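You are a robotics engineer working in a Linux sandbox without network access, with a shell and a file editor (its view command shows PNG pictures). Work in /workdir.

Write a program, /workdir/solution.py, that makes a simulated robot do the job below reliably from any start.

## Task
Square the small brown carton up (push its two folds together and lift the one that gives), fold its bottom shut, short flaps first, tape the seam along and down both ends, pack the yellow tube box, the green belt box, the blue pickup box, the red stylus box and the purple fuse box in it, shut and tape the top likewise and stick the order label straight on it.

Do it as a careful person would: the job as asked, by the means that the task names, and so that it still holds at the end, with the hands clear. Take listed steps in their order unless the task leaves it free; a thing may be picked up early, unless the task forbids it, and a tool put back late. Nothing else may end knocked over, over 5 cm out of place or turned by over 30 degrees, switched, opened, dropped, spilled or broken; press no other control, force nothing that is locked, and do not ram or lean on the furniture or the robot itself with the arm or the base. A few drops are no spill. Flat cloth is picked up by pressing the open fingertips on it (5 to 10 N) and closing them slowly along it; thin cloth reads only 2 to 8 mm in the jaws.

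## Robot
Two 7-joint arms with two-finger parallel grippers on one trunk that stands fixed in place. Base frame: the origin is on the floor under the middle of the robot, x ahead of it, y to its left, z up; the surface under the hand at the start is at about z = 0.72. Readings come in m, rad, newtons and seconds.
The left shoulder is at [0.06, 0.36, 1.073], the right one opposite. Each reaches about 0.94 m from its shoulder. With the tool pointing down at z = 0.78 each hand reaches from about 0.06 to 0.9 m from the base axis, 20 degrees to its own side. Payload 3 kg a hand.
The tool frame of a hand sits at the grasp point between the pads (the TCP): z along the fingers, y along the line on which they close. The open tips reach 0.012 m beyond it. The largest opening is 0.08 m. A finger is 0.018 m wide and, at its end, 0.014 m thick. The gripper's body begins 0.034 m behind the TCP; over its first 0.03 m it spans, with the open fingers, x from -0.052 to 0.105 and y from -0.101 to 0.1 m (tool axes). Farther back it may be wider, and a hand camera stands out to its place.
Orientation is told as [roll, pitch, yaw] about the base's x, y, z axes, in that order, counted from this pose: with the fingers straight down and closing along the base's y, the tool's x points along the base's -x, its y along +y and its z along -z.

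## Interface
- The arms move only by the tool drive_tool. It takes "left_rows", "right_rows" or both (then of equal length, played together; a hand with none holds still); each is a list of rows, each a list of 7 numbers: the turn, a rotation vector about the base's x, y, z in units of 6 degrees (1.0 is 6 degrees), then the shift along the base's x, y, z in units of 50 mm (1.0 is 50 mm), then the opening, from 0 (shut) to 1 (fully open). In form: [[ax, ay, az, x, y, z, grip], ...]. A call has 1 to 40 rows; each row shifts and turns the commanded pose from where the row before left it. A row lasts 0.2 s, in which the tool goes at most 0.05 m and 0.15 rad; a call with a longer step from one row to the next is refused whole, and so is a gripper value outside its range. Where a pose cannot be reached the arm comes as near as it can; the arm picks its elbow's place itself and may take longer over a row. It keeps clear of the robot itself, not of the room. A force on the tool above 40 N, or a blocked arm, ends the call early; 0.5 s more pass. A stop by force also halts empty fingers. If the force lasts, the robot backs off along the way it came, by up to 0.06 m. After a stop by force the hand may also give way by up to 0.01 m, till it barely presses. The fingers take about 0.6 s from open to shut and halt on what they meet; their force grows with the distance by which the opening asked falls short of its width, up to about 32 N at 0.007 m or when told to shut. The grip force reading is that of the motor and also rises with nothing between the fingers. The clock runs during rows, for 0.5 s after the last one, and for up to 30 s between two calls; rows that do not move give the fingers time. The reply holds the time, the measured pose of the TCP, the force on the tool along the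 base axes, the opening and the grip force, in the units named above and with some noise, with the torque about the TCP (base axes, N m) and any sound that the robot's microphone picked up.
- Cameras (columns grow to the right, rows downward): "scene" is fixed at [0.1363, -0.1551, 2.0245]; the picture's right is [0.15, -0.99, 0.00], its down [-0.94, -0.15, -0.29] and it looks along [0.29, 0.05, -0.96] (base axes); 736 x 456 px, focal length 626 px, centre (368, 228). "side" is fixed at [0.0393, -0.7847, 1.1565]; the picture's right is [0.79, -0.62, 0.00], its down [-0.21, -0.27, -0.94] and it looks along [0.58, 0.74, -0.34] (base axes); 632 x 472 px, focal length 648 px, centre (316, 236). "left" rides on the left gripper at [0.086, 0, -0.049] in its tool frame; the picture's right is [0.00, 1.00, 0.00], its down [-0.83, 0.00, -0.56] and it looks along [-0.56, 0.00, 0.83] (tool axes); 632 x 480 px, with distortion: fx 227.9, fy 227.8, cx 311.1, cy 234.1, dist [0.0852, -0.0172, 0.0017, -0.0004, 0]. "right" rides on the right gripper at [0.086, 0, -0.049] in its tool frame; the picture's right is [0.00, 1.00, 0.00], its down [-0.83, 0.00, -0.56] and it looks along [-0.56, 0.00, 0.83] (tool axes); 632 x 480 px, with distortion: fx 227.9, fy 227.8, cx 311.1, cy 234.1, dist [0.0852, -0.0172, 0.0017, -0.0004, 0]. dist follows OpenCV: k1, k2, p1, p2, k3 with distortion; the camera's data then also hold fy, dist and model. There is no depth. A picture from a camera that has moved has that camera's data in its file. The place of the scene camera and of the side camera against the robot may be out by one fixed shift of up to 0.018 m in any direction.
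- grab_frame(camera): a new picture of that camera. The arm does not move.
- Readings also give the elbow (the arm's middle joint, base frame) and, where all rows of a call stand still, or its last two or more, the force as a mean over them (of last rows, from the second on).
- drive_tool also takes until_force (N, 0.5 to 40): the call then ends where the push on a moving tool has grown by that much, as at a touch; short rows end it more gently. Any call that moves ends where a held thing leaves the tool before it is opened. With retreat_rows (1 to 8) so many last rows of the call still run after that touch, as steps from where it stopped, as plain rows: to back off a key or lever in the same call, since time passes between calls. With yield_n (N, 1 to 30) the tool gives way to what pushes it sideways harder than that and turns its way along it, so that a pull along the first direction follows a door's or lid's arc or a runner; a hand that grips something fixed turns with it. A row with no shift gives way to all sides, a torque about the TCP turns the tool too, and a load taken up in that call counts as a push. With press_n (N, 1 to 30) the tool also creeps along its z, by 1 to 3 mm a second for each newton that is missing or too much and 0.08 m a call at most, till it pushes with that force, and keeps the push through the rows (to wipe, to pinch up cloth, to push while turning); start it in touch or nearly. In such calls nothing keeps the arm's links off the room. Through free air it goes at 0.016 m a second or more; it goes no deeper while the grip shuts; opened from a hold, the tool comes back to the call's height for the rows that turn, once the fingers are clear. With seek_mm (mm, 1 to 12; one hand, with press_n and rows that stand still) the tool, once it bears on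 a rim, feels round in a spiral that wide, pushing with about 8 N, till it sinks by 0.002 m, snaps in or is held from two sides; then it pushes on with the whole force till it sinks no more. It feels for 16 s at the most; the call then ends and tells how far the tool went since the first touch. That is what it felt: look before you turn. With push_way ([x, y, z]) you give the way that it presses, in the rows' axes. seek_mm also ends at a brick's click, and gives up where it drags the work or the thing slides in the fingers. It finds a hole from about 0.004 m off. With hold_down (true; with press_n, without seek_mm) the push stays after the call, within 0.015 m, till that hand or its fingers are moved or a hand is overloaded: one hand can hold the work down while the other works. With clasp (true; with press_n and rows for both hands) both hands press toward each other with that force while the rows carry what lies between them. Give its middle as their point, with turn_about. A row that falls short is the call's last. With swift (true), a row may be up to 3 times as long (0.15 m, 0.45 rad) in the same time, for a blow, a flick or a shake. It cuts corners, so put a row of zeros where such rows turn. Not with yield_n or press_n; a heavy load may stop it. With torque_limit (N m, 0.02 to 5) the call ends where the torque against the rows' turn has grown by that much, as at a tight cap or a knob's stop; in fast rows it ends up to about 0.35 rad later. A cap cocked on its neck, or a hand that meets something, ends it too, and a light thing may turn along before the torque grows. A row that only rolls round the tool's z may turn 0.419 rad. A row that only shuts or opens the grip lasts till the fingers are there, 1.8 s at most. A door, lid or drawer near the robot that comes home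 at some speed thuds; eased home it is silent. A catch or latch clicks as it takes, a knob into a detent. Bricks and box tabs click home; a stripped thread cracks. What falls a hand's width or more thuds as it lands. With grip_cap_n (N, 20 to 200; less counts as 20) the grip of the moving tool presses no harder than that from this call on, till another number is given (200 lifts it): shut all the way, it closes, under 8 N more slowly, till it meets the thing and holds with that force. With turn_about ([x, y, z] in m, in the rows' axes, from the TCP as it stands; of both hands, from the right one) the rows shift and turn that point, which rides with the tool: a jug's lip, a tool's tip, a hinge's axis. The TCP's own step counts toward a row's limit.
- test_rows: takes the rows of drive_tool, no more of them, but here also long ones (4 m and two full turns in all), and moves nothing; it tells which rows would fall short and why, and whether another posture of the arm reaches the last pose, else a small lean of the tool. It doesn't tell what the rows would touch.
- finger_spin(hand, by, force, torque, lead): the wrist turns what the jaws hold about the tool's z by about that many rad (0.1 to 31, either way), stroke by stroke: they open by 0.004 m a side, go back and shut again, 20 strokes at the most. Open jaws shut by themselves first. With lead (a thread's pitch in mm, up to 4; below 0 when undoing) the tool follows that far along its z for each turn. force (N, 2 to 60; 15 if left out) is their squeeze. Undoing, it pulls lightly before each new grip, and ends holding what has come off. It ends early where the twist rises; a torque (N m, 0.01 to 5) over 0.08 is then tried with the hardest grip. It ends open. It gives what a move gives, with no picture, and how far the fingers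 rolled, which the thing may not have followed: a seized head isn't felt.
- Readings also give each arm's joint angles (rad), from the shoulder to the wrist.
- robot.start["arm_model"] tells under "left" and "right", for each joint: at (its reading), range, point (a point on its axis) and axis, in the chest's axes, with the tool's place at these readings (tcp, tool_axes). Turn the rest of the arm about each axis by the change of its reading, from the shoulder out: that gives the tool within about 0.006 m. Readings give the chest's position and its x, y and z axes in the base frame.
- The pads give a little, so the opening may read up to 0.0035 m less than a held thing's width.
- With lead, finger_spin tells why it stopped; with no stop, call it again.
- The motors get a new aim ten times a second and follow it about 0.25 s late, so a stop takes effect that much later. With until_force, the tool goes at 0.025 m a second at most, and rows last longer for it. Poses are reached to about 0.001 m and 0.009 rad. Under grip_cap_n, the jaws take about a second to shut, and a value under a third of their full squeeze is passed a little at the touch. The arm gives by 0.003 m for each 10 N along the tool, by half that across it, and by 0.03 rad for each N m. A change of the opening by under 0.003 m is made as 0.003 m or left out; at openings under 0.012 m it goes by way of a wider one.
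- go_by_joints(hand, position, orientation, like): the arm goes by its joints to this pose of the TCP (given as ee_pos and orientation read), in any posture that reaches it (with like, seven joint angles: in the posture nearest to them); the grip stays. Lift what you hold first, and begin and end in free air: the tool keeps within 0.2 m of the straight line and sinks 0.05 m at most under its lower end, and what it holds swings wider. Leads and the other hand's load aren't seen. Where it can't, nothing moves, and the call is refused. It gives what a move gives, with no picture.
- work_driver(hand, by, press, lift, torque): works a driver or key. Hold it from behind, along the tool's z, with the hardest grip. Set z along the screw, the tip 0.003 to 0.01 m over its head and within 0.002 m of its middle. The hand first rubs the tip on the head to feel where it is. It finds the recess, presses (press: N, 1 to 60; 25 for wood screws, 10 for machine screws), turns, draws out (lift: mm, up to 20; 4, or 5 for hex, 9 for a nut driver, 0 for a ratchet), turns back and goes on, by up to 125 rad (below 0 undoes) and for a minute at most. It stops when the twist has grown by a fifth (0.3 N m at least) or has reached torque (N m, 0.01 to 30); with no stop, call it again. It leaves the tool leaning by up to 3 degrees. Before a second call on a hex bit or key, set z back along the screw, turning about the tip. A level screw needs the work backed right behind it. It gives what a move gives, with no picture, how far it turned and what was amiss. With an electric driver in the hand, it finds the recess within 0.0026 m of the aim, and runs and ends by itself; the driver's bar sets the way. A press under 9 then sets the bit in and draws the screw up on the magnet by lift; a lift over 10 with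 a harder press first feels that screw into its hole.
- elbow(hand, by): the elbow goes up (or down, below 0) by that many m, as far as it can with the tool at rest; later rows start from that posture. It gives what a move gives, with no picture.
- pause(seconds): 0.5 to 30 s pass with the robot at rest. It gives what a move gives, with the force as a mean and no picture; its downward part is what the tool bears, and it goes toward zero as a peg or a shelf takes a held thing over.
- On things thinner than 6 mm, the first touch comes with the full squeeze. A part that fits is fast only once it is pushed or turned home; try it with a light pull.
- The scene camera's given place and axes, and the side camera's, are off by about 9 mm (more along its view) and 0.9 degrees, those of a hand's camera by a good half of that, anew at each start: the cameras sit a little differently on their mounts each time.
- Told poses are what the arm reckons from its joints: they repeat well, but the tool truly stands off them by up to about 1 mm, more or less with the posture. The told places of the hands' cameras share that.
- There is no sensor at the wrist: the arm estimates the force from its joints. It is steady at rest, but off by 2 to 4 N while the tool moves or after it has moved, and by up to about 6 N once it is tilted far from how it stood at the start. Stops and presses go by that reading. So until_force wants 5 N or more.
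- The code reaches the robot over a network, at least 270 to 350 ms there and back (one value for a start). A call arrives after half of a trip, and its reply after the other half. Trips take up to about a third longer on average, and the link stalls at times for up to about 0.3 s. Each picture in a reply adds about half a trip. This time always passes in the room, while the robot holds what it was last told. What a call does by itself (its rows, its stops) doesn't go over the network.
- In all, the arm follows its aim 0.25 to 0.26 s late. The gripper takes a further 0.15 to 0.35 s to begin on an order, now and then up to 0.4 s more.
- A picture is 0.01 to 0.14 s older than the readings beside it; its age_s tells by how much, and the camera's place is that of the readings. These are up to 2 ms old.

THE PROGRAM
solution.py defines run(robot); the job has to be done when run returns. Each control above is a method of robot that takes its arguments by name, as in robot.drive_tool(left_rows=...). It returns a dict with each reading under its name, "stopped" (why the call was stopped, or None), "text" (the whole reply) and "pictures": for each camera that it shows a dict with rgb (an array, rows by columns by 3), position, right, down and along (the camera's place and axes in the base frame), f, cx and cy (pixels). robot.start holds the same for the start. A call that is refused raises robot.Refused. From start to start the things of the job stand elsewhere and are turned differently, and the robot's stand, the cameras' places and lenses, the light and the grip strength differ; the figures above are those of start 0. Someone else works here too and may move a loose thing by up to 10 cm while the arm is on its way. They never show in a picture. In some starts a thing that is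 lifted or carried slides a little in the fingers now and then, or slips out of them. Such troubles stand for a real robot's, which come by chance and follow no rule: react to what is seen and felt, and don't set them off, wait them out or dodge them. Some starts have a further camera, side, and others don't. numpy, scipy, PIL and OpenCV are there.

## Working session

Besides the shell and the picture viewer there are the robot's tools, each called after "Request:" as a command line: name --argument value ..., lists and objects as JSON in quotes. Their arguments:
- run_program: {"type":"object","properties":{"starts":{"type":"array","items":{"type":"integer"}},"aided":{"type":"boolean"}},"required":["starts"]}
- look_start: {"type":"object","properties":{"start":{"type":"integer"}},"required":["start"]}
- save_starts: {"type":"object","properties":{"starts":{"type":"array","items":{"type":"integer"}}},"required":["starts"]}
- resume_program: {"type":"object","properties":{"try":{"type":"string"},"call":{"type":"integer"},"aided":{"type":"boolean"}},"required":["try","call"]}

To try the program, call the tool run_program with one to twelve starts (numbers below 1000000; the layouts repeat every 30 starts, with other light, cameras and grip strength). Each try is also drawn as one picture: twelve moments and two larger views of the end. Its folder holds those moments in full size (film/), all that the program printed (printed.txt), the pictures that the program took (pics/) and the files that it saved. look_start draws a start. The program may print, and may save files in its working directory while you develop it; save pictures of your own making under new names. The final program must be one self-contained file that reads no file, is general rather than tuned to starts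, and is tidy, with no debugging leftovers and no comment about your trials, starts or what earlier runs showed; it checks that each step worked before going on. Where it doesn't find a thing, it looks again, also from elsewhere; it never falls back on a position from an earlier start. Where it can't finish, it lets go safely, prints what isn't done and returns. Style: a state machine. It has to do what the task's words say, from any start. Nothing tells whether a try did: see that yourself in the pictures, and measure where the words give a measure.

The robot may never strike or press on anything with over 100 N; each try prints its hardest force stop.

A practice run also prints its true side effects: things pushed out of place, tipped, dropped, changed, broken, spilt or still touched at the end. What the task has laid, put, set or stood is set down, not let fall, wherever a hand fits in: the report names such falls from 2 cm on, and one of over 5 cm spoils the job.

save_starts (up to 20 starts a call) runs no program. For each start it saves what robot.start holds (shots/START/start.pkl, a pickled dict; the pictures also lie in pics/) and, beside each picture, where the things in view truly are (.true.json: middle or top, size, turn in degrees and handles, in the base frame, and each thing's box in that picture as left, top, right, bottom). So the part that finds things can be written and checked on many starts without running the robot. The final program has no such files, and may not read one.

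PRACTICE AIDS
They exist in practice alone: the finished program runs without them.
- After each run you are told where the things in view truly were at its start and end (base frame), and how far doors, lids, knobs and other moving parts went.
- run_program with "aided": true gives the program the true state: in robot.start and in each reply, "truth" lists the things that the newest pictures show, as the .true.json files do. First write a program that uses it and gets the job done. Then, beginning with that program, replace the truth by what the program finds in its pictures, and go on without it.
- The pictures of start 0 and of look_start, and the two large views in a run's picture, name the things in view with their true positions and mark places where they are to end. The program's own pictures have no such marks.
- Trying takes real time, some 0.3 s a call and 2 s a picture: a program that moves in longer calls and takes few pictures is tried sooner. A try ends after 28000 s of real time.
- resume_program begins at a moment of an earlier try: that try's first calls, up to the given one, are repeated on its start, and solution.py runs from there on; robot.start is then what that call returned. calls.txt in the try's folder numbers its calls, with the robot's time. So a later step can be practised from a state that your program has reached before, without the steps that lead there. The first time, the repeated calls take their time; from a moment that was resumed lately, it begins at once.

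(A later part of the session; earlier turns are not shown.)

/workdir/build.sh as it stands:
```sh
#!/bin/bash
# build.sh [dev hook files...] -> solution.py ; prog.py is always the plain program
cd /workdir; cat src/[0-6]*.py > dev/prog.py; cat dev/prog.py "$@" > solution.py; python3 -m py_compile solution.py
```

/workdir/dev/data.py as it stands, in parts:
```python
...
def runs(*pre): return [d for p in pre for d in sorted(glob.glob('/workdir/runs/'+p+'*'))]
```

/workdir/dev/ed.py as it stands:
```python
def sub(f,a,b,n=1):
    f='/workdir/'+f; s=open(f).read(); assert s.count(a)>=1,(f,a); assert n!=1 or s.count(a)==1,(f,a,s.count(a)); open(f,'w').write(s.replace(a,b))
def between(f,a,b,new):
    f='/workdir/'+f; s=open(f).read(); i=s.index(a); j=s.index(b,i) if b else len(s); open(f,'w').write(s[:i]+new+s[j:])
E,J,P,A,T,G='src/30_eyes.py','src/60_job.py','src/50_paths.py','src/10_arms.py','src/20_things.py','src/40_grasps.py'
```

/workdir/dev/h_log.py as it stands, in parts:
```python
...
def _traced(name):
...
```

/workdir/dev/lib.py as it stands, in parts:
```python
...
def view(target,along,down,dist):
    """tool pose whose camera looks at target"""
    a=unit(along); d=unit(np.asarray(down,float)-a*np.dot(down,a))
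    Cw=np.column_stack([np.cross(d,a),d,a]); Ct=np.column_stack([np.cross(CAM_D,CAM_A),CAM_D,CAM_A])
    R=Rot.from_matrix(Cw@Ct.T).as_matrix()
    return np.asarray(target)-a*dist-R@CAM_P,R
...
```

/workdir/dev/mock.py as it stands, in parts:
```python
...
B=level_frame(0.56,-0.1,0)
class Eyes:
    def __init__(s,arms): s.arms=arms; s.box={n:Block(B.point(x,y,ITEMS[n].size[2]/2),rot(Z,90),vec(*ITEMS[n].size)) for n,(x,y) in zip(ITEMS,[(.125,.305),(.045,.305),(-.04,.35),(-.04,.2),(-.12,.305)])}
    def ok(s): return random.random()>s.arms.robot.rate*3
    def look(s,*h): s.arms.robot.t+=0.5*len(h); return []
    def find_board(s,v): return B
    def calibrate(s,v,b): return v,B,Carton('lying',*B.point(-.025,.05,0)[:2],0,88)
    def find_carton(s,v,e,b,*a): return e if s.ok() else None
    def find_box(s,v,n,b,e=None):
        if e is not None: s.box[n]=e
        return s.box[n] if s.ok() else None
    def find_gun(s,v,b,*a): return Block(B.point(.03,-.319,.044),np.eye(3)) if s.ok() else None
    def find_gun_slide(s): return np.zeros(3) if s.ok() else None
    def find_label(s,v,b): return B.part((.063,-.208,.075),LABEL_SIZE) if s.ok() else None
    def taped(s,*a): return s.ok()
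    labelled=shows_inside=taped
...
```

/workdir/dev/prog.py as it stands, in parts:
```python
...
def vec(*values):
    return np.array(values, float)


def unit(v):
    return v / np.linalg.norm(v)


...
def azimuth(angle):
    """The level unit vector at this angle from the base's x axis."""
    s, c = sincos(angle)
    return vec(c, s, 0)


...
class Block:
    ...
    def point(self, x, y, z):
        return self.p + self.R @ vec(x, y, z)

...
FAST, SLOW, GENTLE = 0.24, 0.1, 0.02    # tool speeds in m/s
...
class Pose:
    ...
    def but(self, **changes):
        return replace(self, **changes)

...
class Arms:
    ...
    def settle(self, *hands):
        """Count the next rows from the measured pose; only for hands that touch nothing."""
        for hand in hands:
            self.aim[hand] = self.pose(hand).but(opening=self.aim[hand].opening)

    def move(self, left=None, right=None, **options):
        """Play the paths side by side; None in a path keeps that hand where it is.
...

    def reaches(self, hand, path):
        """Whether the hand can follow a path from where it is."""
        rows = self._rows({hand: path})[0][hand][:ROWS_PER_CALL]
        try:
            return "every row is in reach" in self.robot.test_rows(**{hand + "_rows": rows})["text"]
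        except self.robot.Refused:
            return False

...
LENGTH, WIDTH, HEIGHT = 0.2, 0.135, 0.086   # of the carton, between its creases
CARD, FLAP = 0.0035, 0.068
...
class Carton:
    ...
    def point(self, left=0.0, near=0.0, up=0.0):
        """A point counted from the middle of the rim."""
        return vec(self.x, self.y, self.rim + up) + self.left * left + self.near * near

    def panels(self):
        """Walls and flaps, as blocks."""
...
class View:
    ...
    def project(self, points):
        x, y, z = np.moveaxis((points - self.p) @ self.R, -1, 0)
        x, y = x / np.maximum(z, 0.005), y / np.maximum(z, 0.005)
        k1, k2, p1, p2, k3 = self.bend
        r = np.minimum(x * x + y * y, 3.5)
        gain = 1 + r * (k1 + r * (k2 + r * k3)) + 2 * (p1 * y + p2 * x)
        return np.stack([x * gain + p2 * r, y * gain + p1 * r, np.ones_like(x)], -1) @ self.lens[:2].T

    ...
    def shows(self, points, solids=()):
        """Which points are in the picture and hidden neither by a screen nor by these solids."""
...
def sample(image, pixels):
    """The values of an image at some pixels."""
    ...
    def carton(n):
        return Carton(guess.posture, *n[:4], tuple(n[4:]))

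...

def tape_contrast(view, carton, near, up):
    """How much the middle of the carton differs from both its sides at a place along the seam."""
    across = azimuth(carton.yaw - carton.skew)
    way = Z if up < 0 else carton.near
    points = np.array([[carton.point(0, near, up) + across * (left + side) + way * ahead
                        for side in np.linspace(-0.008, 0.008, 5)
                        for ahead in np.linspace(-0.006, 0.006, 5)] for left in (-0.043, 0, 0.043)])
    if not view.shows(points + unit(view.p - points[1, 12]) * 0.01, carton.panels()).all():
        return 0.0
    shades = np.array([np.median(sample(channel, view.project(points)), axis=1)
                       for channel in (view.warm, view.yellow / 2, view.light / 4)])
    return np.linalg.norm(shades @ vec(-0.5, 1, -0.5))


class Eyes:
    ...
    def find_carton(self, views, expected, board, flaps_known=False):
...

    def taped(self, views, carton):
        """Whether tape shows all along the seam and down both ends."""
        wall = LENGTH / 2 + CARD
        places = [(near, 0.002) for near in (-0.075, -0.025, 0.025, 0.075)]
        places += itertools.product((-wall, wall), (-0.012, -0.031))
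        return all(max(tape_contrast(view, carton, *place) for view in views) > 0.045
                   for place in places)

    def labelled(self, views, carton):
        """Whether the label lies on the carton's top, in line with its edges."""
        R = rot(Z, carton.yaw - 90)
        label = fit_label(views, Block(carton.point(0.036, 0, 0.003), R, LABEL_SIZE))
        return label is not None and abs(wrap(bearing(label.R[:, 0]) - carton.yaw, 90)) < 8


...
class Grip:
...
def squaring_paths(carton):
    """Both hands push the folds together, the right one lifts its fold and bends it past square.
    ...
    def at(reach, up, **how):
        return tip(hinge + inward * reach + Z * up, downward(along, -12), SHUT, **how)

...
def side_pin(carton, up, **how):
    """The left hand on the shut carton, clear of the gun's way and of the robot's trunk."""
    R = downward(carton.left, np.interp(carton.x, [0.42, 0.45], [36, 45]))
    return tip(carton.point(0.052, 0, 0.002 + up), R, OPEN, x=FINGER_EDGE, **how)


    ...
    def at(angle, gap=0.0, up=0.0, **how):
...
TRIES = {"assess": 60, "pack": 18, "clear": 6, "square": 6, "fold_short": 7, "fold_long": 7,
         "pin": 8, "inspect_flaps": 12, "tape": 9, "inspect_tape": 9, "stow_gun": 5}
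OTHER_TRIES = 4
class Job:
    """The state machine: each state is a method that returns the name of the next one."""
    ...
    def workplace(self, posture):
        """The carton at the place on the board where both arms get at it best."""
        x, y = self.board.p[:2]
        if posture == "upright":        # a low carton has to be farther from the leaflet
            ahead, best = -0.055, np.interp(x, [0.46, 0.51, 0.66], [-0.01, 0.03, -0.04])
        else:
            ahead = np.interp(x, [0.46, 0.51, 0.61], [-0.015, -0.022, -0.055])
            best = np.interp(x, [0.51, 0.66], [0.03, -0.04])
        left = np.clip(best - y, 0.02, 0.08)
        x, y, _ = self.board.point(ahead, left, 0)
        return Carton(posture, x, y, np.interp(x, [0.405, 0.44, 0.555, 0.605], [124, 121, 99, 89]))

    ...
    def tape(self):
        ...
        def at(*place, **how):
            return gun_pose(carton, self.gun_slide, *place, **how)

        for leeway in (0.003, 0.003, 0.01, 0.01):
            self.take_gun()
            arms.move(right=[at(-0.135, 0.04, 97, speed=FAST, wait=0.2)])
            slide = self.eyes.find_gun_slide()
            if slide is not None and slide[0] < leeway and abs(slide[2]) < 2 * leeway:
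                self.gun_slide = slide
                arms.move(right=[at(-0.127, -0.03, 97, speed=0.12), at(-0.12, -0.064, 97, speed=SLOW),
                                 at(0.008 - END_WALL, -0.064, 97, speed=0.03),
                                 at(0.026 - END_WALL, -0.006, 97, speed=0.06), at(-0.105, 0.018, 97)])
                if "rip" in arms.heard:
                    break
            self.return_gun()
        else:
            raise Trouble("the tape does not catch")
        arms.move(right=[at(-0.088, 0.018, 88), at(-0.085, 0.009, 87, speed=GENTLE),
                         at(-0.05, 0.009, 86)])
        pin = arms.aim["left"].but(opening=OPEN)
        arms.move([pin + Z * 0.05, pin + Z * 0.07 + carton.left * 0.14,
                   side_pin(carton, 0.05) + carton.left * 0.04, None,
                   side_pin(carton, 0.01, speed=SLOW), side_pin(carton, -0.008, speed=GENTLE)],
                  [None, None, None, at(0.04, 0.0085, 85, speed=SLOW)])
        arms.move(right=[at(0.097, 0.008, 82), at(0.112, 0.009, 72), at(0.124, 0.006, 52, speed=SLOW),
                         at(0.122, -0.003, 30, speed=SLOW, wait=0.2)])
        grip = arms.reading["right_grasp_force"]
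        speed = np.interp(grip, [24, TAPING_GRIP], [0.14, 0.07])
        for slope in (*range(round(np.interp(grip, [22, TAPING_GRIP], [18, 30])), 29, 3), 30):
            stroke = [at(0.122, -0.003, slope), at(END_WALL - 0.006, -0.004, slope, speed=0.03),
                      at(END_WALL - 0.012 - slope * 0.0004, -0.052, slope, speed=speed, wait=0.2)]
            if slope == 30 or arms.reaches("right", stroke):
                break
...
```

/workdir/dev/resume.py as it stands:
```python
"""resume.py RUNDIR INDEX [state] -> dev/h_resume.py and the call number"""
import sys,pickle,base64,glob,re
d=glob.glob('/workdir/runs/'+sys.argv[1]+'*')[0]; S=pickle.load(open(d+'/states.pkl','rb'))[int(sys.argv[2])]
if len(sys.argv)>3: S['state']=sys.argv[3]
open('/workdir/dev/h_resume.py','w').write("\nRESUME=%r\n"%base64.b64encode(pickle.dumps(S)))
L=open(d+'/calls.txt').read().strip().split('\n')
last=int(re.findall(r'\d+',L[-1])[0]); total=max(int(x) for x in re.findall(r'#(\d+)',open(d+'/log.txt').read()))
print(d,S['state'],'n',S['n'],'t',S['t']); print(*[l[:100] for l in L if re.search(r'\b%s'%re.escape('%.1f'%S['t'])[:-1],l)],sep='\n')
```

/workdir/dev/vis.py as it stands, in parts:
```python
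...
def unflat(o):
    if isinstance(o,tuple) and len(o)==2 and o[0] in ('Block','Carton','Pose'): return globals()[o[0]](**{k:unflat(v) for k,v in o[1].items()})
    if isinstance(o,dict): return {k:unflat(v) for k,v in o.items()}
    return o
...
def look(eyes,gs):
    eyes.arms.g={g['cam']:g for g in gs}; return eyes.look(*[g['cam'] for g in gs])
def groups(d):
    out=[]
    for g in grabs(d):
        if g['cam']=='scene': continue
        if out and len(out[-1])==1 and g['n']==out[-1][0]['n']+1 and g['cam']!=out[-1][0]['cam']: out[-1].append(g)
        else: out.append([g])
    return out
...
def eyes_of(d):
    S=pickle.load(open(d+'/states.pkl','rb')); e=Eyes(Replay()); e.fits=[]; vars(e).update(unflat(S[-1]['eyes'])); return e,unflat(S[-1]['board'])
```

View /workdir/v/a.png

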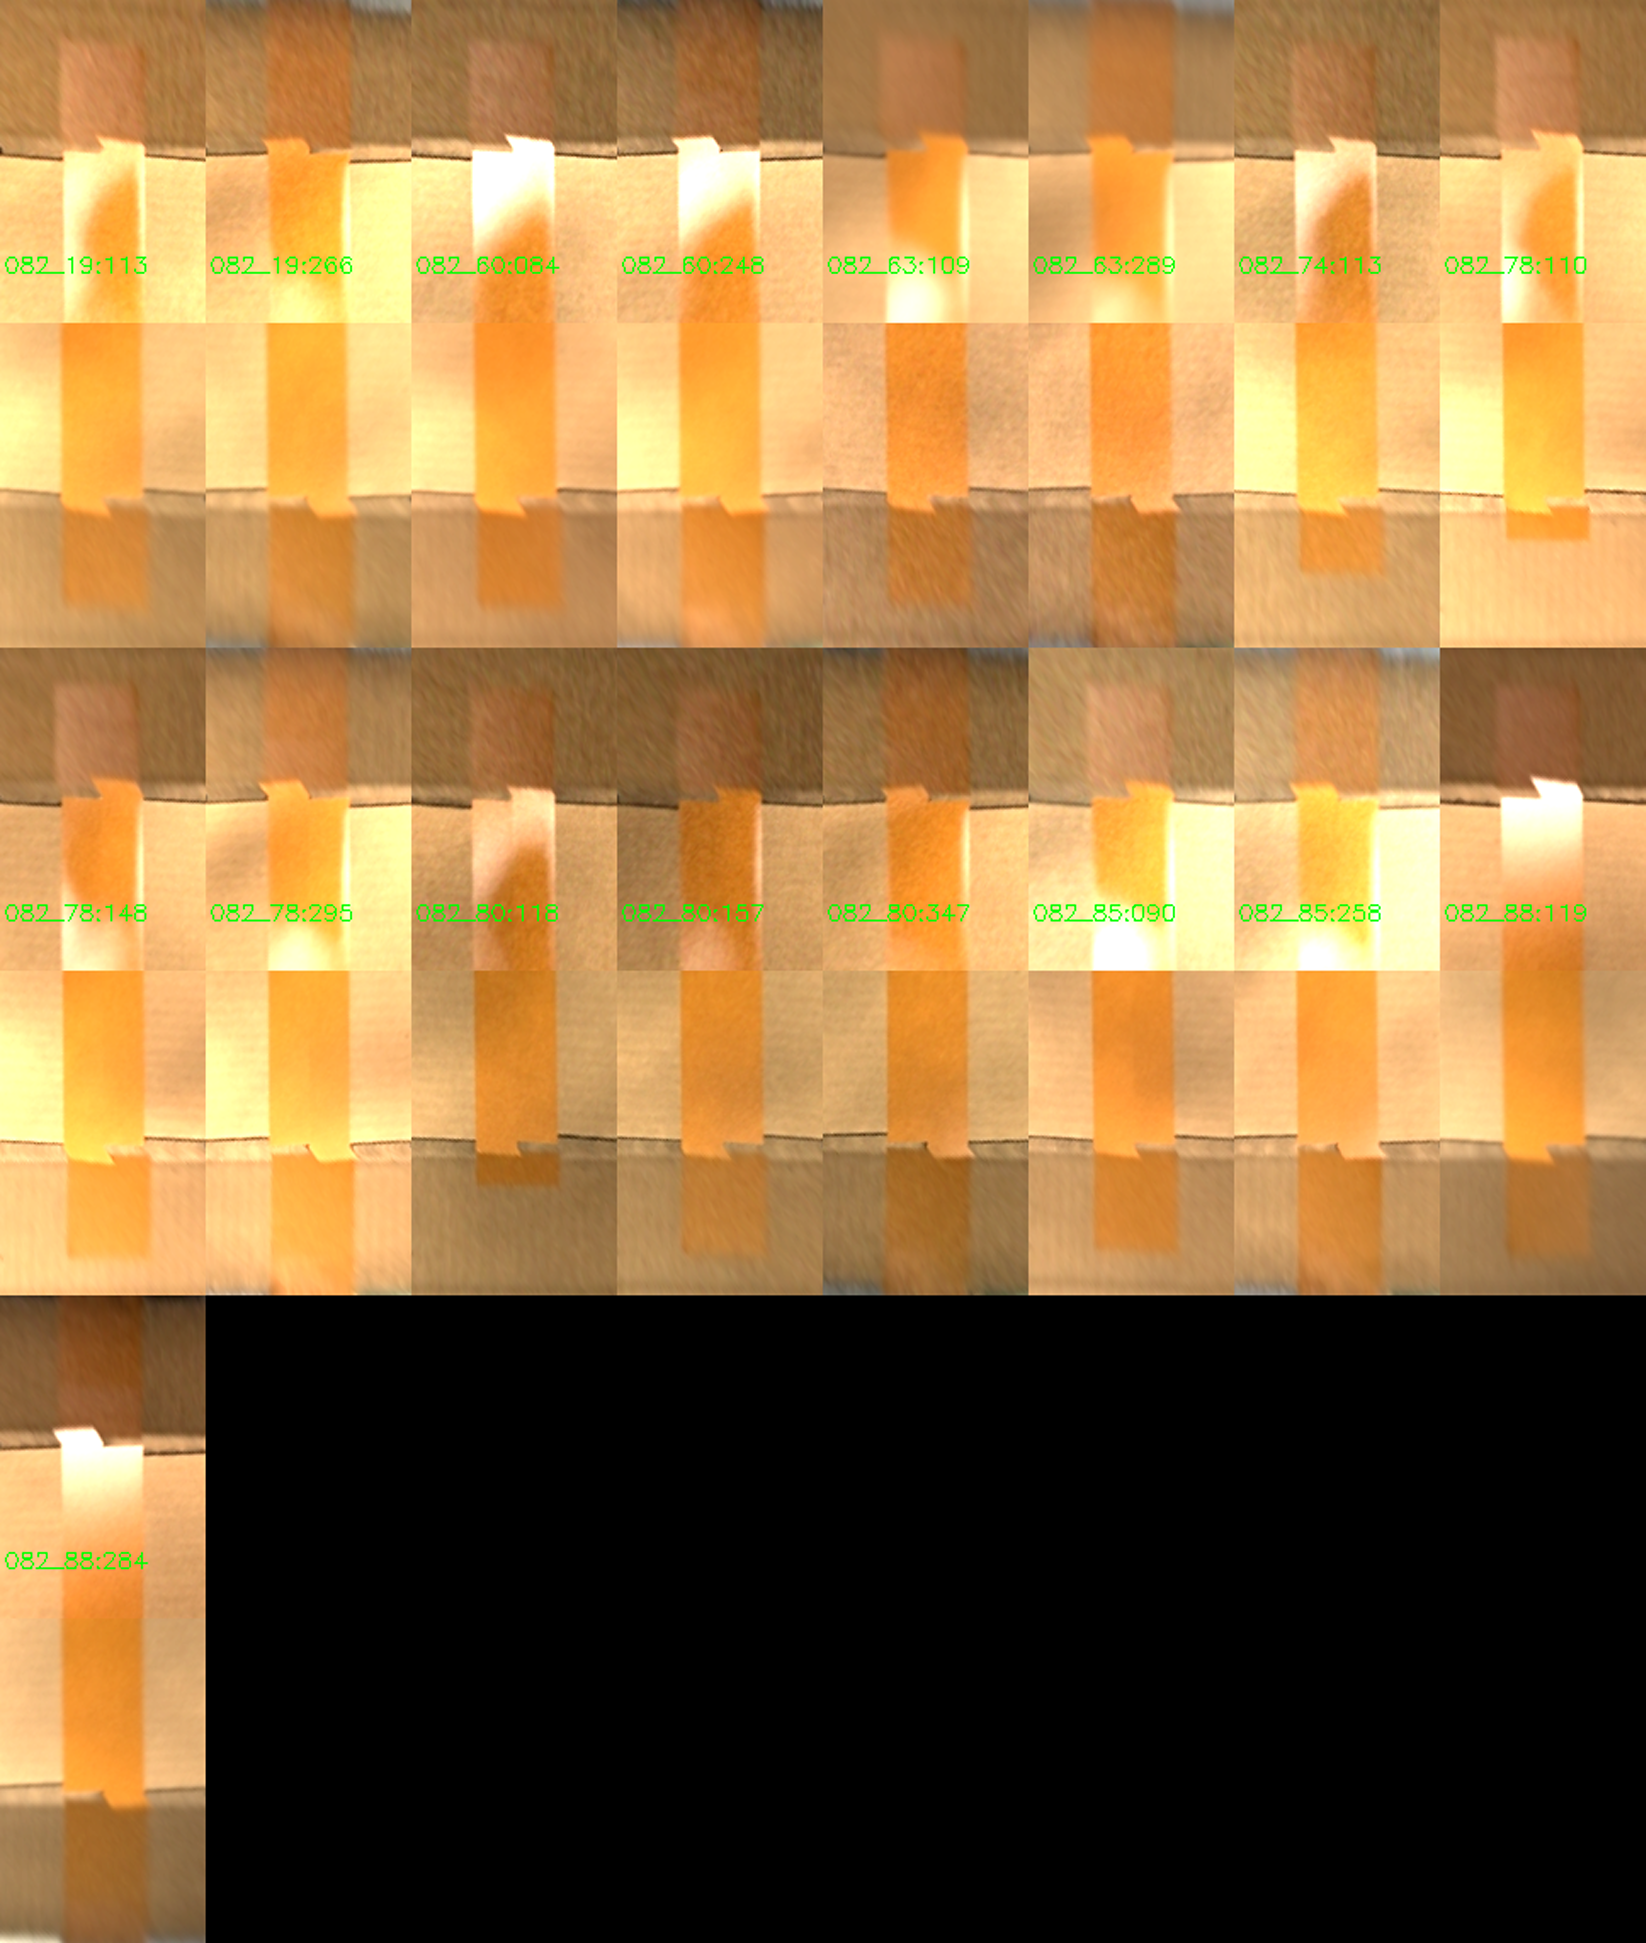

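```bash
cd /workdir/dev; cat > v_gap.py <<'EOF'
from vis import *
import multiprocessing as mp
def contrast(view, carton, near, up, half):
    across = azimuth(carton.yaw - carton.skew)
    points = np.array([[carton.point(0, near, up) + across * (left + side) + Z * ahead
                        for side in np.linspace(-0.012, 0.012, 9)
                        for ahead in np.linspace(-half, half, 3)] for left in (-0.043, 0, 0.043)])
    if not view.shows(points + unit(view.p - points[1, 12]) * 0.01, carton.panels()).all(): return 0.0
    shades = np.array([np.median(sample(channel, view.project(points)), axis=1) for channel in (view.warm, view.yellow / 2, view.light / 4)])
    return np.linalg.norm(shades @ vec(-0.5, 1, -0.5))
def job(d):
    out=[]
    try: G=groups(d)
    except Exception: return out
    e,board=eyes_of(d)
    for gs in G:
        if gs[0]['state']!='inspect_tape' or unflat(gs[0]['carton']).posture!='upright': continue
        V=look(e,gs); c=e.find_carton(V,unflat(gs[0]["carton"]),board); c.flaps=(90,)*4
        for near in (-0.1035,0.1035):
            out.append(d[-12:].replace('start','')+' %s '%('far ' if near<0 else 'near')+' '.join('%2d'%(100*max(contrast(v,c,near,-u/1000,0.001) for v in V)) for u in range(8,50,2)))
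    return out
print(' '*13,*['%2d'%u for u in range(8,50,2)])
for o in sum(mp.Pool(4).map(job,runs(*sys.argv[1:])),[]): print(o)
EOF
OMP_NUM_THREADS=1 python3 v_gap.py 076 082
```

```text
               8 10 12 14 16 18 20 22 24 26 28 30 32 34 36 38 40 42 44 46 48
76_1005 far  16 17 16 15 14 14 14 14 14 16 17 19 21 23 23 22 22 21 21 22 22
76_1005 near 29 29 29 29 29 28 27 27 27 26 26 27 26 25 25 25 25 25 25 25 25
/076_60 far  14 15 15 15 13 14 14 15 15 15 15 15 17 17 18 17 17 17 18 18 18
/076_60 near 32 32 31 31 30 30 29 28 28 27 27 27 27 26 25 24 24 24 24 24 23
/076_61 far  11 13 14 14 13 12 11 11 11 12 14 16 20 22 24 25 26 26 26 25 25
/076_61 near 24 24 23 23 23 22 22 22 22 21 21 21 21 21 21 20 20 20 19 20 20
/076_63 far  21 21 20 20 19 19 19 19 19 19 20 20 21 21 21 21 21 21 21 21 20
/076_63 near 31 31 30 28 27 27 27 26 25 26 25 25 26 25 24 23 23 23 23 22 21
/076_66 far   9 10 11 12 12 11 11 11 12 11 11 11 14 16 18 20 22 23 23 23 23
/076_66 near 32 31 30 30 29 28 28 28 28 29 28 27 27 26 27 27 27 27 27 26 26
/076_72 far  13 14 13 13 12 12 11 11 12 13 14 16 19 22 24 24 24 23 22 22 21
/076_72 near 31 30 29 29 29 28 28 28 27 27 27 27 27 27 27 27 26 26 26 26 26
/076_74 far  20 20 20 19 18 18 18 18 18 18 19 20 19 20 20 21 21 20 19 19 18
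/076_74 near  1  1  1  1  1  1  1  0  1  2  4  8 12 16 19 20 21 21 20 20 19
/076_74 far  19 19 19 19 18 18 18 18 18 19 19 20 21 21 21 21 21 22 22 21 20
/076_74 near 31 32 30 29 27 21 15  9  5  4  6 10 14 17 18 19 19 18 18 18 18
/076_78 far  16 16 16 16 15 15 15 15 15 15 15 15 16 17 17 18 18 19 19 19 18
/076_78 near 30 30 30 29 29 28 28 28 28 27 27 27 26 26 26 25 24 24 24 24 24
/076_85 far  19 18 17 16 16 16 16 16 16 17 17 18 18 19 19 19 18 18 18 17 17
/076_85 near 34 33 32 32 32 32 32 32 31 30 30 30 30 30 29 28 28 28 28 27 27
/076_88 far  12 13 13 12 12 12 13 13 13 12 13 14 17 21 24 26 26 27 27 27 26
/076_88 near 30 30 29 28 24 19 13  8  5  5  6 10 14 18 21 22 22 22 22 22 22
/082_19 far  20 19 18 17 17 16 16 17 17 18 18 18 19 20 20 20 21 21 20 19 18
/082_19 near 29 30 30 29 29 28 27 27 27 27 26 26 25 25 24 23 23 23 23 23 23
/082_60 far  13 13 12 12 12 13 13 14 15 15 15 16 18 19 19 19 17 17 18 18 18
/082_60 near 34 34 33 33 32 31 31 30 30 30 29 29 28 28 27 27 27 27 27 26 26
/082_63 far  21 20 20 19 19 19 19 18 19 19 20 20 20 21 21 21 21 21 20 20 20
/082_63 near 32 31 31 31 30 30 30 29 28 27 26 26 26 26 26 26 25 25 25 25 25
/082_78 far  17 18 17 16 16 15 15 15 15 15 16 17 18 19 19 19 19 19 19 19 19
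/082_78 near 30 31 31 30 30 29 29 29 29 28 28 28 27 27 27 26 26 26 26 26 26
/082_80 far  20 19 18 17 17 18 18 17 17 18 20 21 21 22 22 21 21 21 21 22 22
/082_80 near 32 31 31 31 29 29 28 29 28 27 27 26 27 26 26 26 26 26 26 25 24
/082_85 far  18 18 18 18 17 17 17 17 17 17 17 17 17 17 17 18 18 19 19 18 18
/082_85 near 32 31 31 30 30 29 29 29 28 28 28 28 28 27 27 27 27 26 26 26 26
/082_88 far  12 13 13 13 13 13 12 12 11 11 13 15 18 20 22 25 26 26 26 25 25
/082_88 near 29 29 29 28 27 27 26 26 26 26 27 26 26 25 25 24 24 24 24 24 24
```

```bash
cd /workdir; python3 - <<'EOF'
exec(open('dev/ed.py').read())
between(E,"def tape_contrast(","class Eyes:",'''def tape_contrast(view, carton, near, up):
    """How much the middle of the carton differs from both its sides at a place along the seam."""
    lefts = np.add.outer((-0.043, 0, 0.043), np.linspace(-0.012, 0.012, 25))
    points = carton.point(0, near, up) + lefts[..., None] * azimuth(carton.yaw - carton.skew)
    if not view.shows(points + unit(view.p - points[1, 12]) * 0.01, carton.panels()).all():
        return 0.0
    shades = np.array([np.median(sample(channel, view.project(points)), axis=1)
                       for channel in (view.warm, view.yellow / 2, view.light / 4)])
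    return np.linalg.norm(shades @ vec(-0.5, 1, -0.5))


''')
between(E,"    def taped(","    def labelled(",'''    def taped(self, views, carton):
        """Whether tape shows all along the seam and, without a gap, well down both ends."""
        def contrast(near, up):
            return max(tape_contrast(view, carton, near, up) for view in views)

        ends = (-LENGTH / 2 - CARD, LENGTH / 2 + CARD)
        return (all(contrast(near, 0.002) > 0.045 for near in (-0.075, -0.025, 0.025, 0.075))
                and all(0.045 < contrast(end, -0.012) < 2 * contrast(end, up)
                        for end in ends for up in (-0.025, -0.032)))

''')
sub(A,'''    def reaches(self, hand, path):''','''    def hold_down(self, force):
        """Let the left hand press down on what it touches, till it is moved again."""
        self.move([self.aim["left"].but(wait=0.8)], press_n=force, push_way=[0, 0, -1], hold_down=True)

    def reaches(self, hand, path):''')
sub(J,'''                self.gun_slide = slide
''','''                self.gun_slide = slide
                arms.hold_down(15)
''')
sub(J,'''        arms.move([pin + Z * 0.05, pin + Z * 0.07 + carton.left * 0.14,
                   side_pin(carton, 0.05) + carton.left * 0.04, None,
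                   side_pin(carton, 0.01, speed=SLOW), side_pin(carton, -0.008, speed=GENTLE)],
                  [None, None, None, at(0.04, 0.0085, 85, speed=SLOW)])
''','''        arms.move([pin + Z * 0.05])
        arms.settle("left")
        arms.move([pin + Z * 0.07 + carton.left * 0.14, side_pin(carton, 0.05) + carton.left * 0.04,
                   None, side_pin(carton, 0.01, speed=SLOW), side_pin(carton, -0.005, speed=GENTLE)],
                  [None, None, at(0.04, 0.0085, 85, speed=SLOW)])
        arms.hold_down(24)
''')
sub(J,'''            ahead, best = -0.055, np.interp(x, [0.46, 0.51, 0.66], [-0.01, 0.03, -0.04])''','''            ahead = np.interp(x, [0.46, 0.51], [-0.062, -0.055])
            best = np.interp(x, [0.46, 0.51, 0.66], [-0.01, 0.03, -0.04])''')
EOF
./build.sh; grep -n "tape_contrast\|taped" dev/h_cmp.py dev/mock.py | cut -c1-220; cat > dev/v_taped.py <<'EOF'
from vis import *
import multiprocessing as mp
def job(d):
    out=[]
    try: G=groups(d)
    except Exception: return out
    e,board=eyes_of(d)
    for gs in G:
        if gs[0]['state']!='inspect_tape': continue
        V=look(e,gs); c=e.find_carton(V,unflat(gs[0]["carton"]),board); c.flaps=(90,)*4
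        f=lambda n,u: '%2d'%(100*max(tape_contrast(v,c,n,u) for v in V))
        out.append(' '.join([d[-12:].replace('start',''),c.posture[:3],*[f(n,0.002) for n in (-0.075,-0.025,0.025,0.075)],*['|'+' '.join(f(n,u) for u in (-0.012,-0.025,-0.032,-0.05)) for n in (-0.1035,0.1035)],'' if e.taped(V,c) else 'NO']))
    return out
for o in sum(mp.Pool(4).map(job,runs(*sys.argv[1:])),[]): print(o)
EOF
cd dev; OMP_NUM_THREADS=1 python3 v_taped.py 076 082
```

```text
dev/h_cmp.py:32:_rec('fit',lambda r:r[1]); _rec('measure_box',lambda r:r[0]); _rec('measure_carton',lambda r:r[0]); _rec('tape_contrast',lambda r:r)
dev/h_cmp.py:34:    k={'find_box':'measure_box','find_carton':'measure_carton','taped':'tape_contrast'}.get(name,'fit'); v=[s for n,s in _SUP if n==k]
dev/h_cmp.py:35:    return [max(v[i:i+2]) for i in range(0,len(v),2)] if name=='taped' else v[:8]
dev/h_cmp.py:58:_watch('taped',lambda s,r,*a:r)
dev/mock.py:42:    def taped(s,*a): return s.ok()
dev/mock.py:43:    labelled=shows_inside=taped
76_1005 inv 45 45 39 33 | 7  7  9  7 |25 21 21 21 
76_1005 upr 47 44 40 31 |16 15 21 21 |29 26 26 24 
/076_60 inv 43 44 41 37 | 7  7  7  8 |38  2  0  1 NO
/076_60 inv 45 43 39 34 | 7  7  7  7 |38  4  0  0 NO
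/076_60 inv 45 42 39 35 | 7  6  6  6 |32  2  1  0 NO
/076_60 upr 43 43 40 34 |15 15 16 18 |31 27 27 23 
/076_61 inv 42 44 43 40 |10 10  9  8 |21 16 16 16 
/076_61 upr 38 42 43 41 |14 12 20 25 |23 22 20 19 
/076_63 inv 44 42 38 34 |11  9  9  9 |25 25 24 22 
/076_63 upr 43 39 38 28 |20 19 21 20 |30 25 26 21 
/076_66 inv 43 45 41 41 | 8  8  8  7 |25 22 22 22 
/076_66 upr 39 42 43 40 |11 11 13 24 |30 28 27 25 
/076_72 inv 45 48 42 36 | 8  8  8  8 |25 21 21 19 
/076_72 upr 42 47 43 38 |13 13 19 20 |29 27 27 25 
/076_74 inv 43 42 37 33 | 9  8 10  9 | 2  1  0  0 NO
/076_74 inv 42 41 37 33 | 9  8  8  7 |30  3  0  0 NO
/076_74 inv 42 41 38 33 | 9  7  8  7 |32  4  1  0 NO
/076_74 upr 43 40 36 29 |20 18 20 18 | 1  1 12 19 NO
/076_74 upr 41 41 37 29 |19 19 21 20 |30  4 14 18 NO
/076_78 inv 45 45 39 33 | 9  8 10  9 |30  2  0  1 NO
/076_78 inv 42 39 33 26 |13  8  8  7 |29  4  0  0 NO
/076_78 inv 42 40 35 29 |12  8  8  8 |30  4  0  0 NO
/076_78 inv 41 39 33 26 |12  8  8  8 |29  4  0  0 NO
/076_78 inv 41 38 33 26 |12  8  8  8 |25 21 20 19 
/076_78 upr 44 42 38 30 |16 15 16 18 |30 27 26 23 
/076_80 inv 49 49 42 35 |18 15 17 17 |33  1  1  1 NO
/076_80 inv 46 43 39 29 |12 12 12 14 |26  2  1  1 NO
/076_80 inv 43 43 37 30 |13 13 14 12 |25  2  1  1 NO
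/076_80 inv 44 42 37 29 |11 13 12 12 |23  1  1  1 NO
/076_80 inv 43 42 38 29 |14 13 13 12 |23  2  1  1 NO
/076_80 inv 45 44 38 31 |13 14 13 13 |27  2  1  1 NO
/076_80 inv 43 42 36 30 |14 12 14 13 |24  2  1  1 NO
/076_85 inv 44 43 40 33 | 8  6  8  7 |33 30 28 27 
/076_85 upr 44 40 38 28 |16 16 18 16 |32 31 30 26 
/076_88 inv 43 45 41 38 | 8  8  8  7 | 4  0  1  1 NO
/076_88 inv 44 46 43 39 | 9  8  8  9 |22 19 17  1 
/076_88 upr 37 43 42 39 |13 12 17 25 |30  4 14 22 NO
/082_19 inv 45 43 38 31 | 7  8  8  7 |25 23 23 21 
/082_19 upr 43 41 39 33 |18 18 19 18 |30 27 25 22 
/082_60 inv 44 44 40 36 | 9  6  9  9 |31 28 28 28 
/082_60 upr 43 42 40 34 |13 14 18 17 |33 30 29 25 
/082_63 inv 42 41 39 33 |11  9  9  9 |28 26 24 23 
/082_63 upr 41 41 38 28 |20 19 20 19 |31 27 26 24 
/082_74 inv 44 43 37 32 |10  9  8  9 |30 28 27  1 
/082_78 inv 45 43 38 34 | 9  7  8  7 |39  4  0  0 NO
/082_78 inv 45 43 37 31 | 9  7  7  8 |34 29 28 26 
/082_78 upr 44 41 36 28 |17 15 18 19 |31 29 27 25 
/082_80 inv 47 46 40 35 |11 11  9 12 |38  2  1  1 NO
/082_80 inv 46 43 39 30 |10 11  9 10 |23 21 21 18 
/082_80 upr 46 44 40 32 |18 17 21 21 |32 28 26 24 
/082_85 inv 43 42 39 33 | 9  7  7  7 |32 31 29 27 
/082_85 upr 42 39 37 27 |18 17 17 18 |31 28 28 26 
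/082_88 inv 43 45 42 38 | 9  8  9  8 |25 21 21 19 
/082_88 upr 38 43 42 39 |13 11 18 24 |29 26 26 24 
```

```bash
cd /workdir; sed -n '/\] square/,/\] stand/p' runs/082_start88/log.txt | cut -c1-260; grep -h "\] square" -A4 runs/082_*/log.txt | grep -v '~' | grep -v '^--' | cut -c1-120 | grep -A1 square | grep -v '^--' | head -20
```

```text
[3] square t=60 lying 0.636 -0.100 y-0.1 s88 [0 0 0 0]
  #26 t67 drive l[0.637,0.0806,0.7437]F[-1,1,-1]w0.0 r[0.6194,-0.2346,0.7564]F[0,-1,0]w0.0801  C[0.635,-0.032,0.732]y-90t0 bbf0 bw178 ltf0 lw2 rbf-0 rtf-0 rw2
  #26 ~ le[0.9,-0.4,-0.8][0.0,0.0,-0.1] re[-0.9,1.6,-1.0][-0.1,-0.1,0.0] G0
  #27 t73 drive l[0.643,0.0429,0.7453]F[0,0,-2]w0.0 r[0.6226,-0.2487,0.8605]F[0,0,0]w0.0801 stopped in row 29 (left hand): the force on the tool passed its limit at 43 N (the readings are from after the stop); the commanded pose is now the measured one C[0.639
  TROUBLE stopped in row 29 (left hand): the force on the tool passed its limit at 43 N (the readings are from after the stop); the commanded pose is now the measured one
  #28 t77 drive l[0.6421,0.0704,1.0599]F[0,-1,-2]w0.01  C[0.639,-0.077,0.732]y-90t0 bbf0 btf0 bw156 rbf-0 rtf2 rw24
  #28 ~ le[-0.1,-0.0,-0.1][0.2,0.1,0.1] G0
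  #29 t80 drive r[0.6238,-0.2493,1.0599]F[1,0,1]w0.0801  C[0.639,-0.077,0.732]y-90t0 bbf0 btf0 bw156 ltf0 lw24 rbf-0 rtf2 rw24
  #29 ~ re[1.2,-0.6,-0.1][0.3,-0.0,-0.1] G0
[4] assess t=80 lying 0.636 -0.100 y-0.1 s88 [0 0 0 0]
  #30 t86 drive l[0.6356,0.0495,0.9791]F[-2,0,-2]w0.0801 r[0.6351,-0.2517,0.9797]F[0,0,0]w0.0801  C[0.639,-0.077,0.732]y-90t0 bbf0 btf0 bw156 lbf0 lw24 rbf-0 rtf2 rw24
  #30 ~ le[-0.4,-0.0,-0.9][0.1,-0.0,0.2] re[-0.2,-1.2,-0.3][-0.3,-0.2,-0.2] G0
  #31 t88 go_by l[0.6361,0.0496,0.9799]F[0,0,-3]w0.0801  C[0.639,-0.077,0.732]y-90t0 bbf0 btf0 bw156 lbf0 lw24 rbf-0 rtf2 rw24
  see find_carton [0.84] 0s ('lying', 'lying', [1.1, -1.0], [-0.0, -0.0], [0, 0, 0, 0], [0, 0, 0, 0])
[5] square t=88 lying 0.640 -0.140 y-0.0 s66 [0 0 0 0]
  #34 t95 drive l[0.6405,0.0385,0.7456]F[-1,1,-1]w0.0 r[0.6256,-0.2703,0.8067]F[1,0,0]w0.0801  C[0.639,-0.077,0.732]y-90t0 bbf0 bw156 lbf0 ltf0 lw24 rbf-0 rtf2 rw24
  #34 ~ le[0.3,0.9,-0.2][0.2,0.1,-0.2] re[0.6,-0.3,-0.8][0.1,-0.2,0.2] G0
  #35 t104 drive l[0.6395,0.0341,0.9082]F[-1,-2,-2]w0.0 r[0.6262,-0.1381,0.8639]F[-3,6,16]w0.078  C[0.64,-0.149,0.732]y-90t0 bbf0 btf-0 bw58 lw122 rbf-0 rtf1 rw122
  #36 t112 drive l[0.6401,0.0338,0.9078]F[0,-2,-2]w0.0 r[0.6256,-0.2294,0.9312]F[0,-1,0]w0.0801  C[0.64,-0.154,0.732]y-90t0 bbf0 btf-0 bw94 lbf0 ltf0 lw86 rbf-0 rw86
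  #36 ~ le[-0.1,0.6,-0.6][0.3,0.0,0.2] re[0.6,1.2,-0.9][0.1,-0.1,0.1] G0
[6] assess t=112 lying 0.640 -0.168 y-0.0 s5 [0 0 0 0]
  #37 t118 drive l[0.6402,-0.0163,1.0718]F[-1,0,-3]w0.0801 r[0.6424,-0.3165,1.0716]F[0,0,-2]w0.0801  C[0.64,-0.154,0.732]y-90t0 bbf0 btf-0 bw94 lbf0 ltf0 lw86 rtf1 rw86
  #37 ~ le[0.1,1.6,0.3][-0.2,0.1,0.1] re[2.4,1.4,0.1][0.2,-0.1,0.3] G0
  #38 t119 go_by l[0.6396,-0.0178,1.0713]F[-1,1,-2]w0.0801  C[0.64,-0.154,0.732]y-90t0 bbf0 btf-0 bw94 lbf0 ltf0 lw86 rtf1 rw86
  #39 t123 go_by r[0.6396,-0.3183,1.0717]F[0,0,-2]w0.0801  C[0.64,-0.154,0.732]y-90t0 bbf0 btf-0 bw94 lbf0 ltf0 lw86 rtf1 rw86
  see find_carton [0.74] 0s ('lying', 'lying', [0.6, 0.4], [-0.6, -0.2], [0, 0, 0, 0], [0, 0, 0, 0])
[7] stand t=123 lying 0.641 -0.158 y-0.6 s4 [0 0 0 0]
[3] square t=64 lying 0.486 -0.000 y-0.3 s88 [0 0 0 0]
  #29 t72 drive l[0.4865,0.1802,0.7456]F[1,0,0]w0.0 r[0.4712,-0.1376,0.7567]F[1,0,2]w0.08  C[0.485,0.068,0.732]y-90t0 bb
[1] square t=17 lying 0.527 -0.152 y-0.5 s88 [0 0 0 0]
  #12 t40 drive l[0.5292,0.0294,0.7445]F[0,2,1]w0.0 r[0.5111,-0.2876,0.757]F[0,0,1]w0.08  C[0.528,-0.084,0.732]y-90t0 bb
[3] square t=62 lying 0.435 -0.001 y-0.2 s88 [0 0 0 0]
  #28 t69 drive l[0.4363,0.1808,0.7431]F[1,-1,-1]w0.0 r[0.419,-0.1369,0.7567]F[1,1,0]w0.08  C[0.435,0.068,0.732]y-90t0 b
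[3] square t=60 lying 0.486 -0.100 y-0.0 s88 [0 0 0 0]
  #28 t68 drive l[0.4856,0.0812,0.7455]F[3,-1,2]w0.0 r[0.4697,-0.2359,0.7565]F[-2,-1,0]w0.0799  C[0.485,-0.032,0.732]y-9
[3] square t=59 lying 0.486 -0.150 y-0.2 s88 [0 0 0 0]
  #28 t66 drive l[0.4861,0.0308,0.7456]F[-1,-1,0]w0.0 r[0.4712,-0.2859,0.7588]F[3,1,0]w0.0799  C[0.485,-0.082,0.732]y-90
[5] square t=94 lying 0.487 -0.128 y-1.0 s64 [0 0 0 0]
  #36 t106 drive l[0.4908,0.0496,0.7452]F[-1,0,1]w0.0 r[0.4698,-0.2575,0.8125]F[3,-2,-1]w0.0799  bbf0 bw154 lbf0 ltf0 lw
[1] square t=12 lying 0.485 0.049 y-0.3 s88 [0 0 0 0]
  #11 t28 drive l[0.4871,0.2297,0.7441]F[1,-1,1]w0.0 r[0.4687,-0.0868,0.7564]F[-1,-1,0]w0.08  C[0.485,0.118,0.732]y-90t0
[1] square t=13 lying 0.435 -0.050 y0.0 s88 [0 0 0 0]
  #12 t34 drive l[0.4358,0.1321,0.7445]F[-1,1,0]w0.0 r[0.4205,-0.1862,0.7572]F[0,0,-1]w0.0799  C[0.435,0.018,0.732]y-90t
[3] square t=60 lying 0.636 -0.100 y-0.1 s88 [0 0 0 0]
  #26 t67 drive l[0.637,0.0806,0.7437]F[-1,1,-1]w0.0 r[0.6194,-0.2346,0.7564]F[0,-1,0]w0.0801  C[0.635,-0.032,0.732]y-90
[5] square t=88 lying 0.640 -0.140 y-0.0 s66 [0 0 0 0]
  #34 t95 drive l[0.6405,0.0385,0.7456]F[-1,1,-1]w0.0 r[0.6256,-0.2703,0.8067]F[1,0,0]w0.0801  C[0.639,-0.077,0.732]y-90
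```

```bash
cd /workdir; for d in runs/082_* runs/076_start19; do echo $d $(grep -h "\] square" $d/log.txt | head -1 | cut -d' ' -f5-6) $(grep " square " $d/joints.txt | head -2 | sed -E 's/^[0-9]+ square (\[[^]]*\]).*/\1/' | tr -d ' '); done; sed -n '/\] square/,/\] stand/p' runs/082_start78/log.txt | cut -c1-240 | head -8;  grep -B1 -A1 "limit at" runs/076_start19/log.txt | cut -c1-330
```

```text
runs/082_start19 0.486 -0.000 [0.66,0.5,-0.18,2.45,0.42,0.22,1.66] [-0.5,0.88,0.92,2.34,1.04,0.07,0.68]
runs/082_start60 0.527 -0.152 [0.97,0.7,-0.32,2.06,0.5,0.46,1.84] [0.21,0.82,0.5,1.94,1.34,0.28,0.78]
runs/082_start63 0.435 -0.001 [0.5,0.44,-0.03,2.6,0.15,0.11,1.9] [-0.67,1.02,1.0,2.55,0.48,-0.14,1.1]
runs/082_start74 0.486 -0.100 [0.91,0.58,-0.26,2.29,0.47,0.32,1.82] [0.05,0.75,0.62,2.13,1.54,0.24,0.52]
runs/082_start78 0.486 -0.150 [1.07,0.65,-0.35,2.18,0.54,0.41,1.85] [0.25,0.75,0.5,2.04,1.57,0.26,0.62]
runs/082_start80 0.485 0.049 [0.3,0.47,0.0,2.51,0.03,0.16,1.83] [-0.74,0.95,0.95,2.47,0.42,0.04,1.09]
runs/082_start85 0.435 -0.050 [0.8,0.48,-0.17,2.52,0.48,0.18,1.76] [-0.54,1.1,1.09,2.41,0.98,-0.22,0.71]
runs/082_start88 0.636 -0.100 [0.76,0.83,-0.31,1.79,0.42,0.59,1.76] [0.28,0.84,0.19,1.78,0.97,0.48,1.12]
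runs/076_start19 0.485 -0.001 [0.65,0.51,-0.18,2.45,0.42,0.2,1.66] [-0.51,0.9,0.94,2.35,1.01,0.04,0.7]
[3] square t=59 lying 0.486 -0.150 y-0.2 s88 [0 0 0 0]
  #28 t66 drive l[0.4861,0.0308,0.7456]F[-1,-1,0]w0.0 r[0.4712,-0.2859,0.7588]F[3,1,0]w0.0799  C[0.485,-0.082,0.732]y-90t0 bbf0 bw178 ltf0 lw2 rbf-0 rtf-0 rw2
  #28 ~ le[-0.5,-1.0,1.1][0.4,0.3,0.1] re[0.6,-0.5,1.1][-0.1,-0.4,-0.1] G0
  #29 t75 drive l[0.4856,-0.049,0.753]F[-1,0,-1]w0.0 r[0.4712,-0.2678,0.8747]F[0,-2,0]w0.0799  C[0.486,-0.162,0.732]y-90t0 bbf0 btf0 bw110 lbf0 ltf0 lw70 rbf-0 rw70
  #30 t84 drive l[0.4854,0.0164,0.9089]F[0,-1,0]w0.0 r[0.4708,-0.173,0.8706]F[3,1,-1]w0.0799  C[0.487,-0.067,0.732]y-91t0 bbf0 btf0 bw154 lw26 rbf-0 rtf-0 rw26
  #31 t86 drive l[0.4855,0.0164,0.9088]F[-2,-1,0]w0.0 r[0.4712,-0.247,0.9333]F[2,0,-2]w0.0799  C[0.487,-0.067,0.732]y-91t0 bbf0 btf0 bw154 lbf0 ltf0 lw26 rbf-0 rw26
  #31 ~ le[-1.0,-0.7,0.4][0.4,0.0,0.0] re[0.5,-0.4,1.2][0.1,-0.4,0.0] G0
[4] assess t=86 lying 0.486 -0.184 y-0.2 s5 [0 0 0 0]
  #29 ~ le[-0.6,0.0,-0.9][-0.0,-0.4,0.1] re[-0.3,1.1,0.3][-0.4,0.3,-0.2]
  #30 t76 drive l[0.4866,0.0947,0.7484]F[0,2,2]w0.0 r[0.4699,-0.1243,0.8756]F[-1,-2,2]w0.08 stopped in row 39 (right hand): the force on the tool passed its limit at 40 N (the readings are from after the stop); the commanded pose is now the measured one C[0.484,-0.02,0.732]y-91t0 bbf0 btf0 bw109 lbf0 ltf0 lw71 rbf-0 rw71
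  TROUBLE stopped in row 39 (right hand): the force on the tool passed its limit at 40 N (the readings are from after the stop); the commanded pose is now the measured one
  #31 t79 drive l[0.4857,0.1267,1.0587]F[2,0,1]w0.0101 r[0.4696,-0.1245,1.0604]F[0,-1,1]w0.08  C[0.485,0.014,0.732]y-91t0 bbf0 btf0 bw147 ltf0 lw33 rbf-0 rtf2 rw33
```

```bash
cd /workdir; python3 dev/resume.py 082_start88 3; cat > dev/h_o3.py <<'EOF'

STOP_AT=('stand',None); MAX_TROUBLES=0
def _square(self):
    left, right = squaring_paths(self.carton)
    self.arms.move(left[:3], right[:3])
    self.arms.move(left[3:11], right[3:11])
    for k in range(11,15): self.arms.move(left[k:k+1], right[k:k+1])
    for k in range(15,len(right)): self.arms.move(left[k:k+1], right[k:k+1])
    raise SystemExit
Job.square=_square; _traced('square')
EOF
./build.sh dev/h_log.py dev/h_cmp.py dev/h_resume.py dev/h_o3.py
```

```text
/workdir/runs/082_start88 square n 25 t 59.6
23 59.6 s drive_tool
24 59.9 s grab_frame
```

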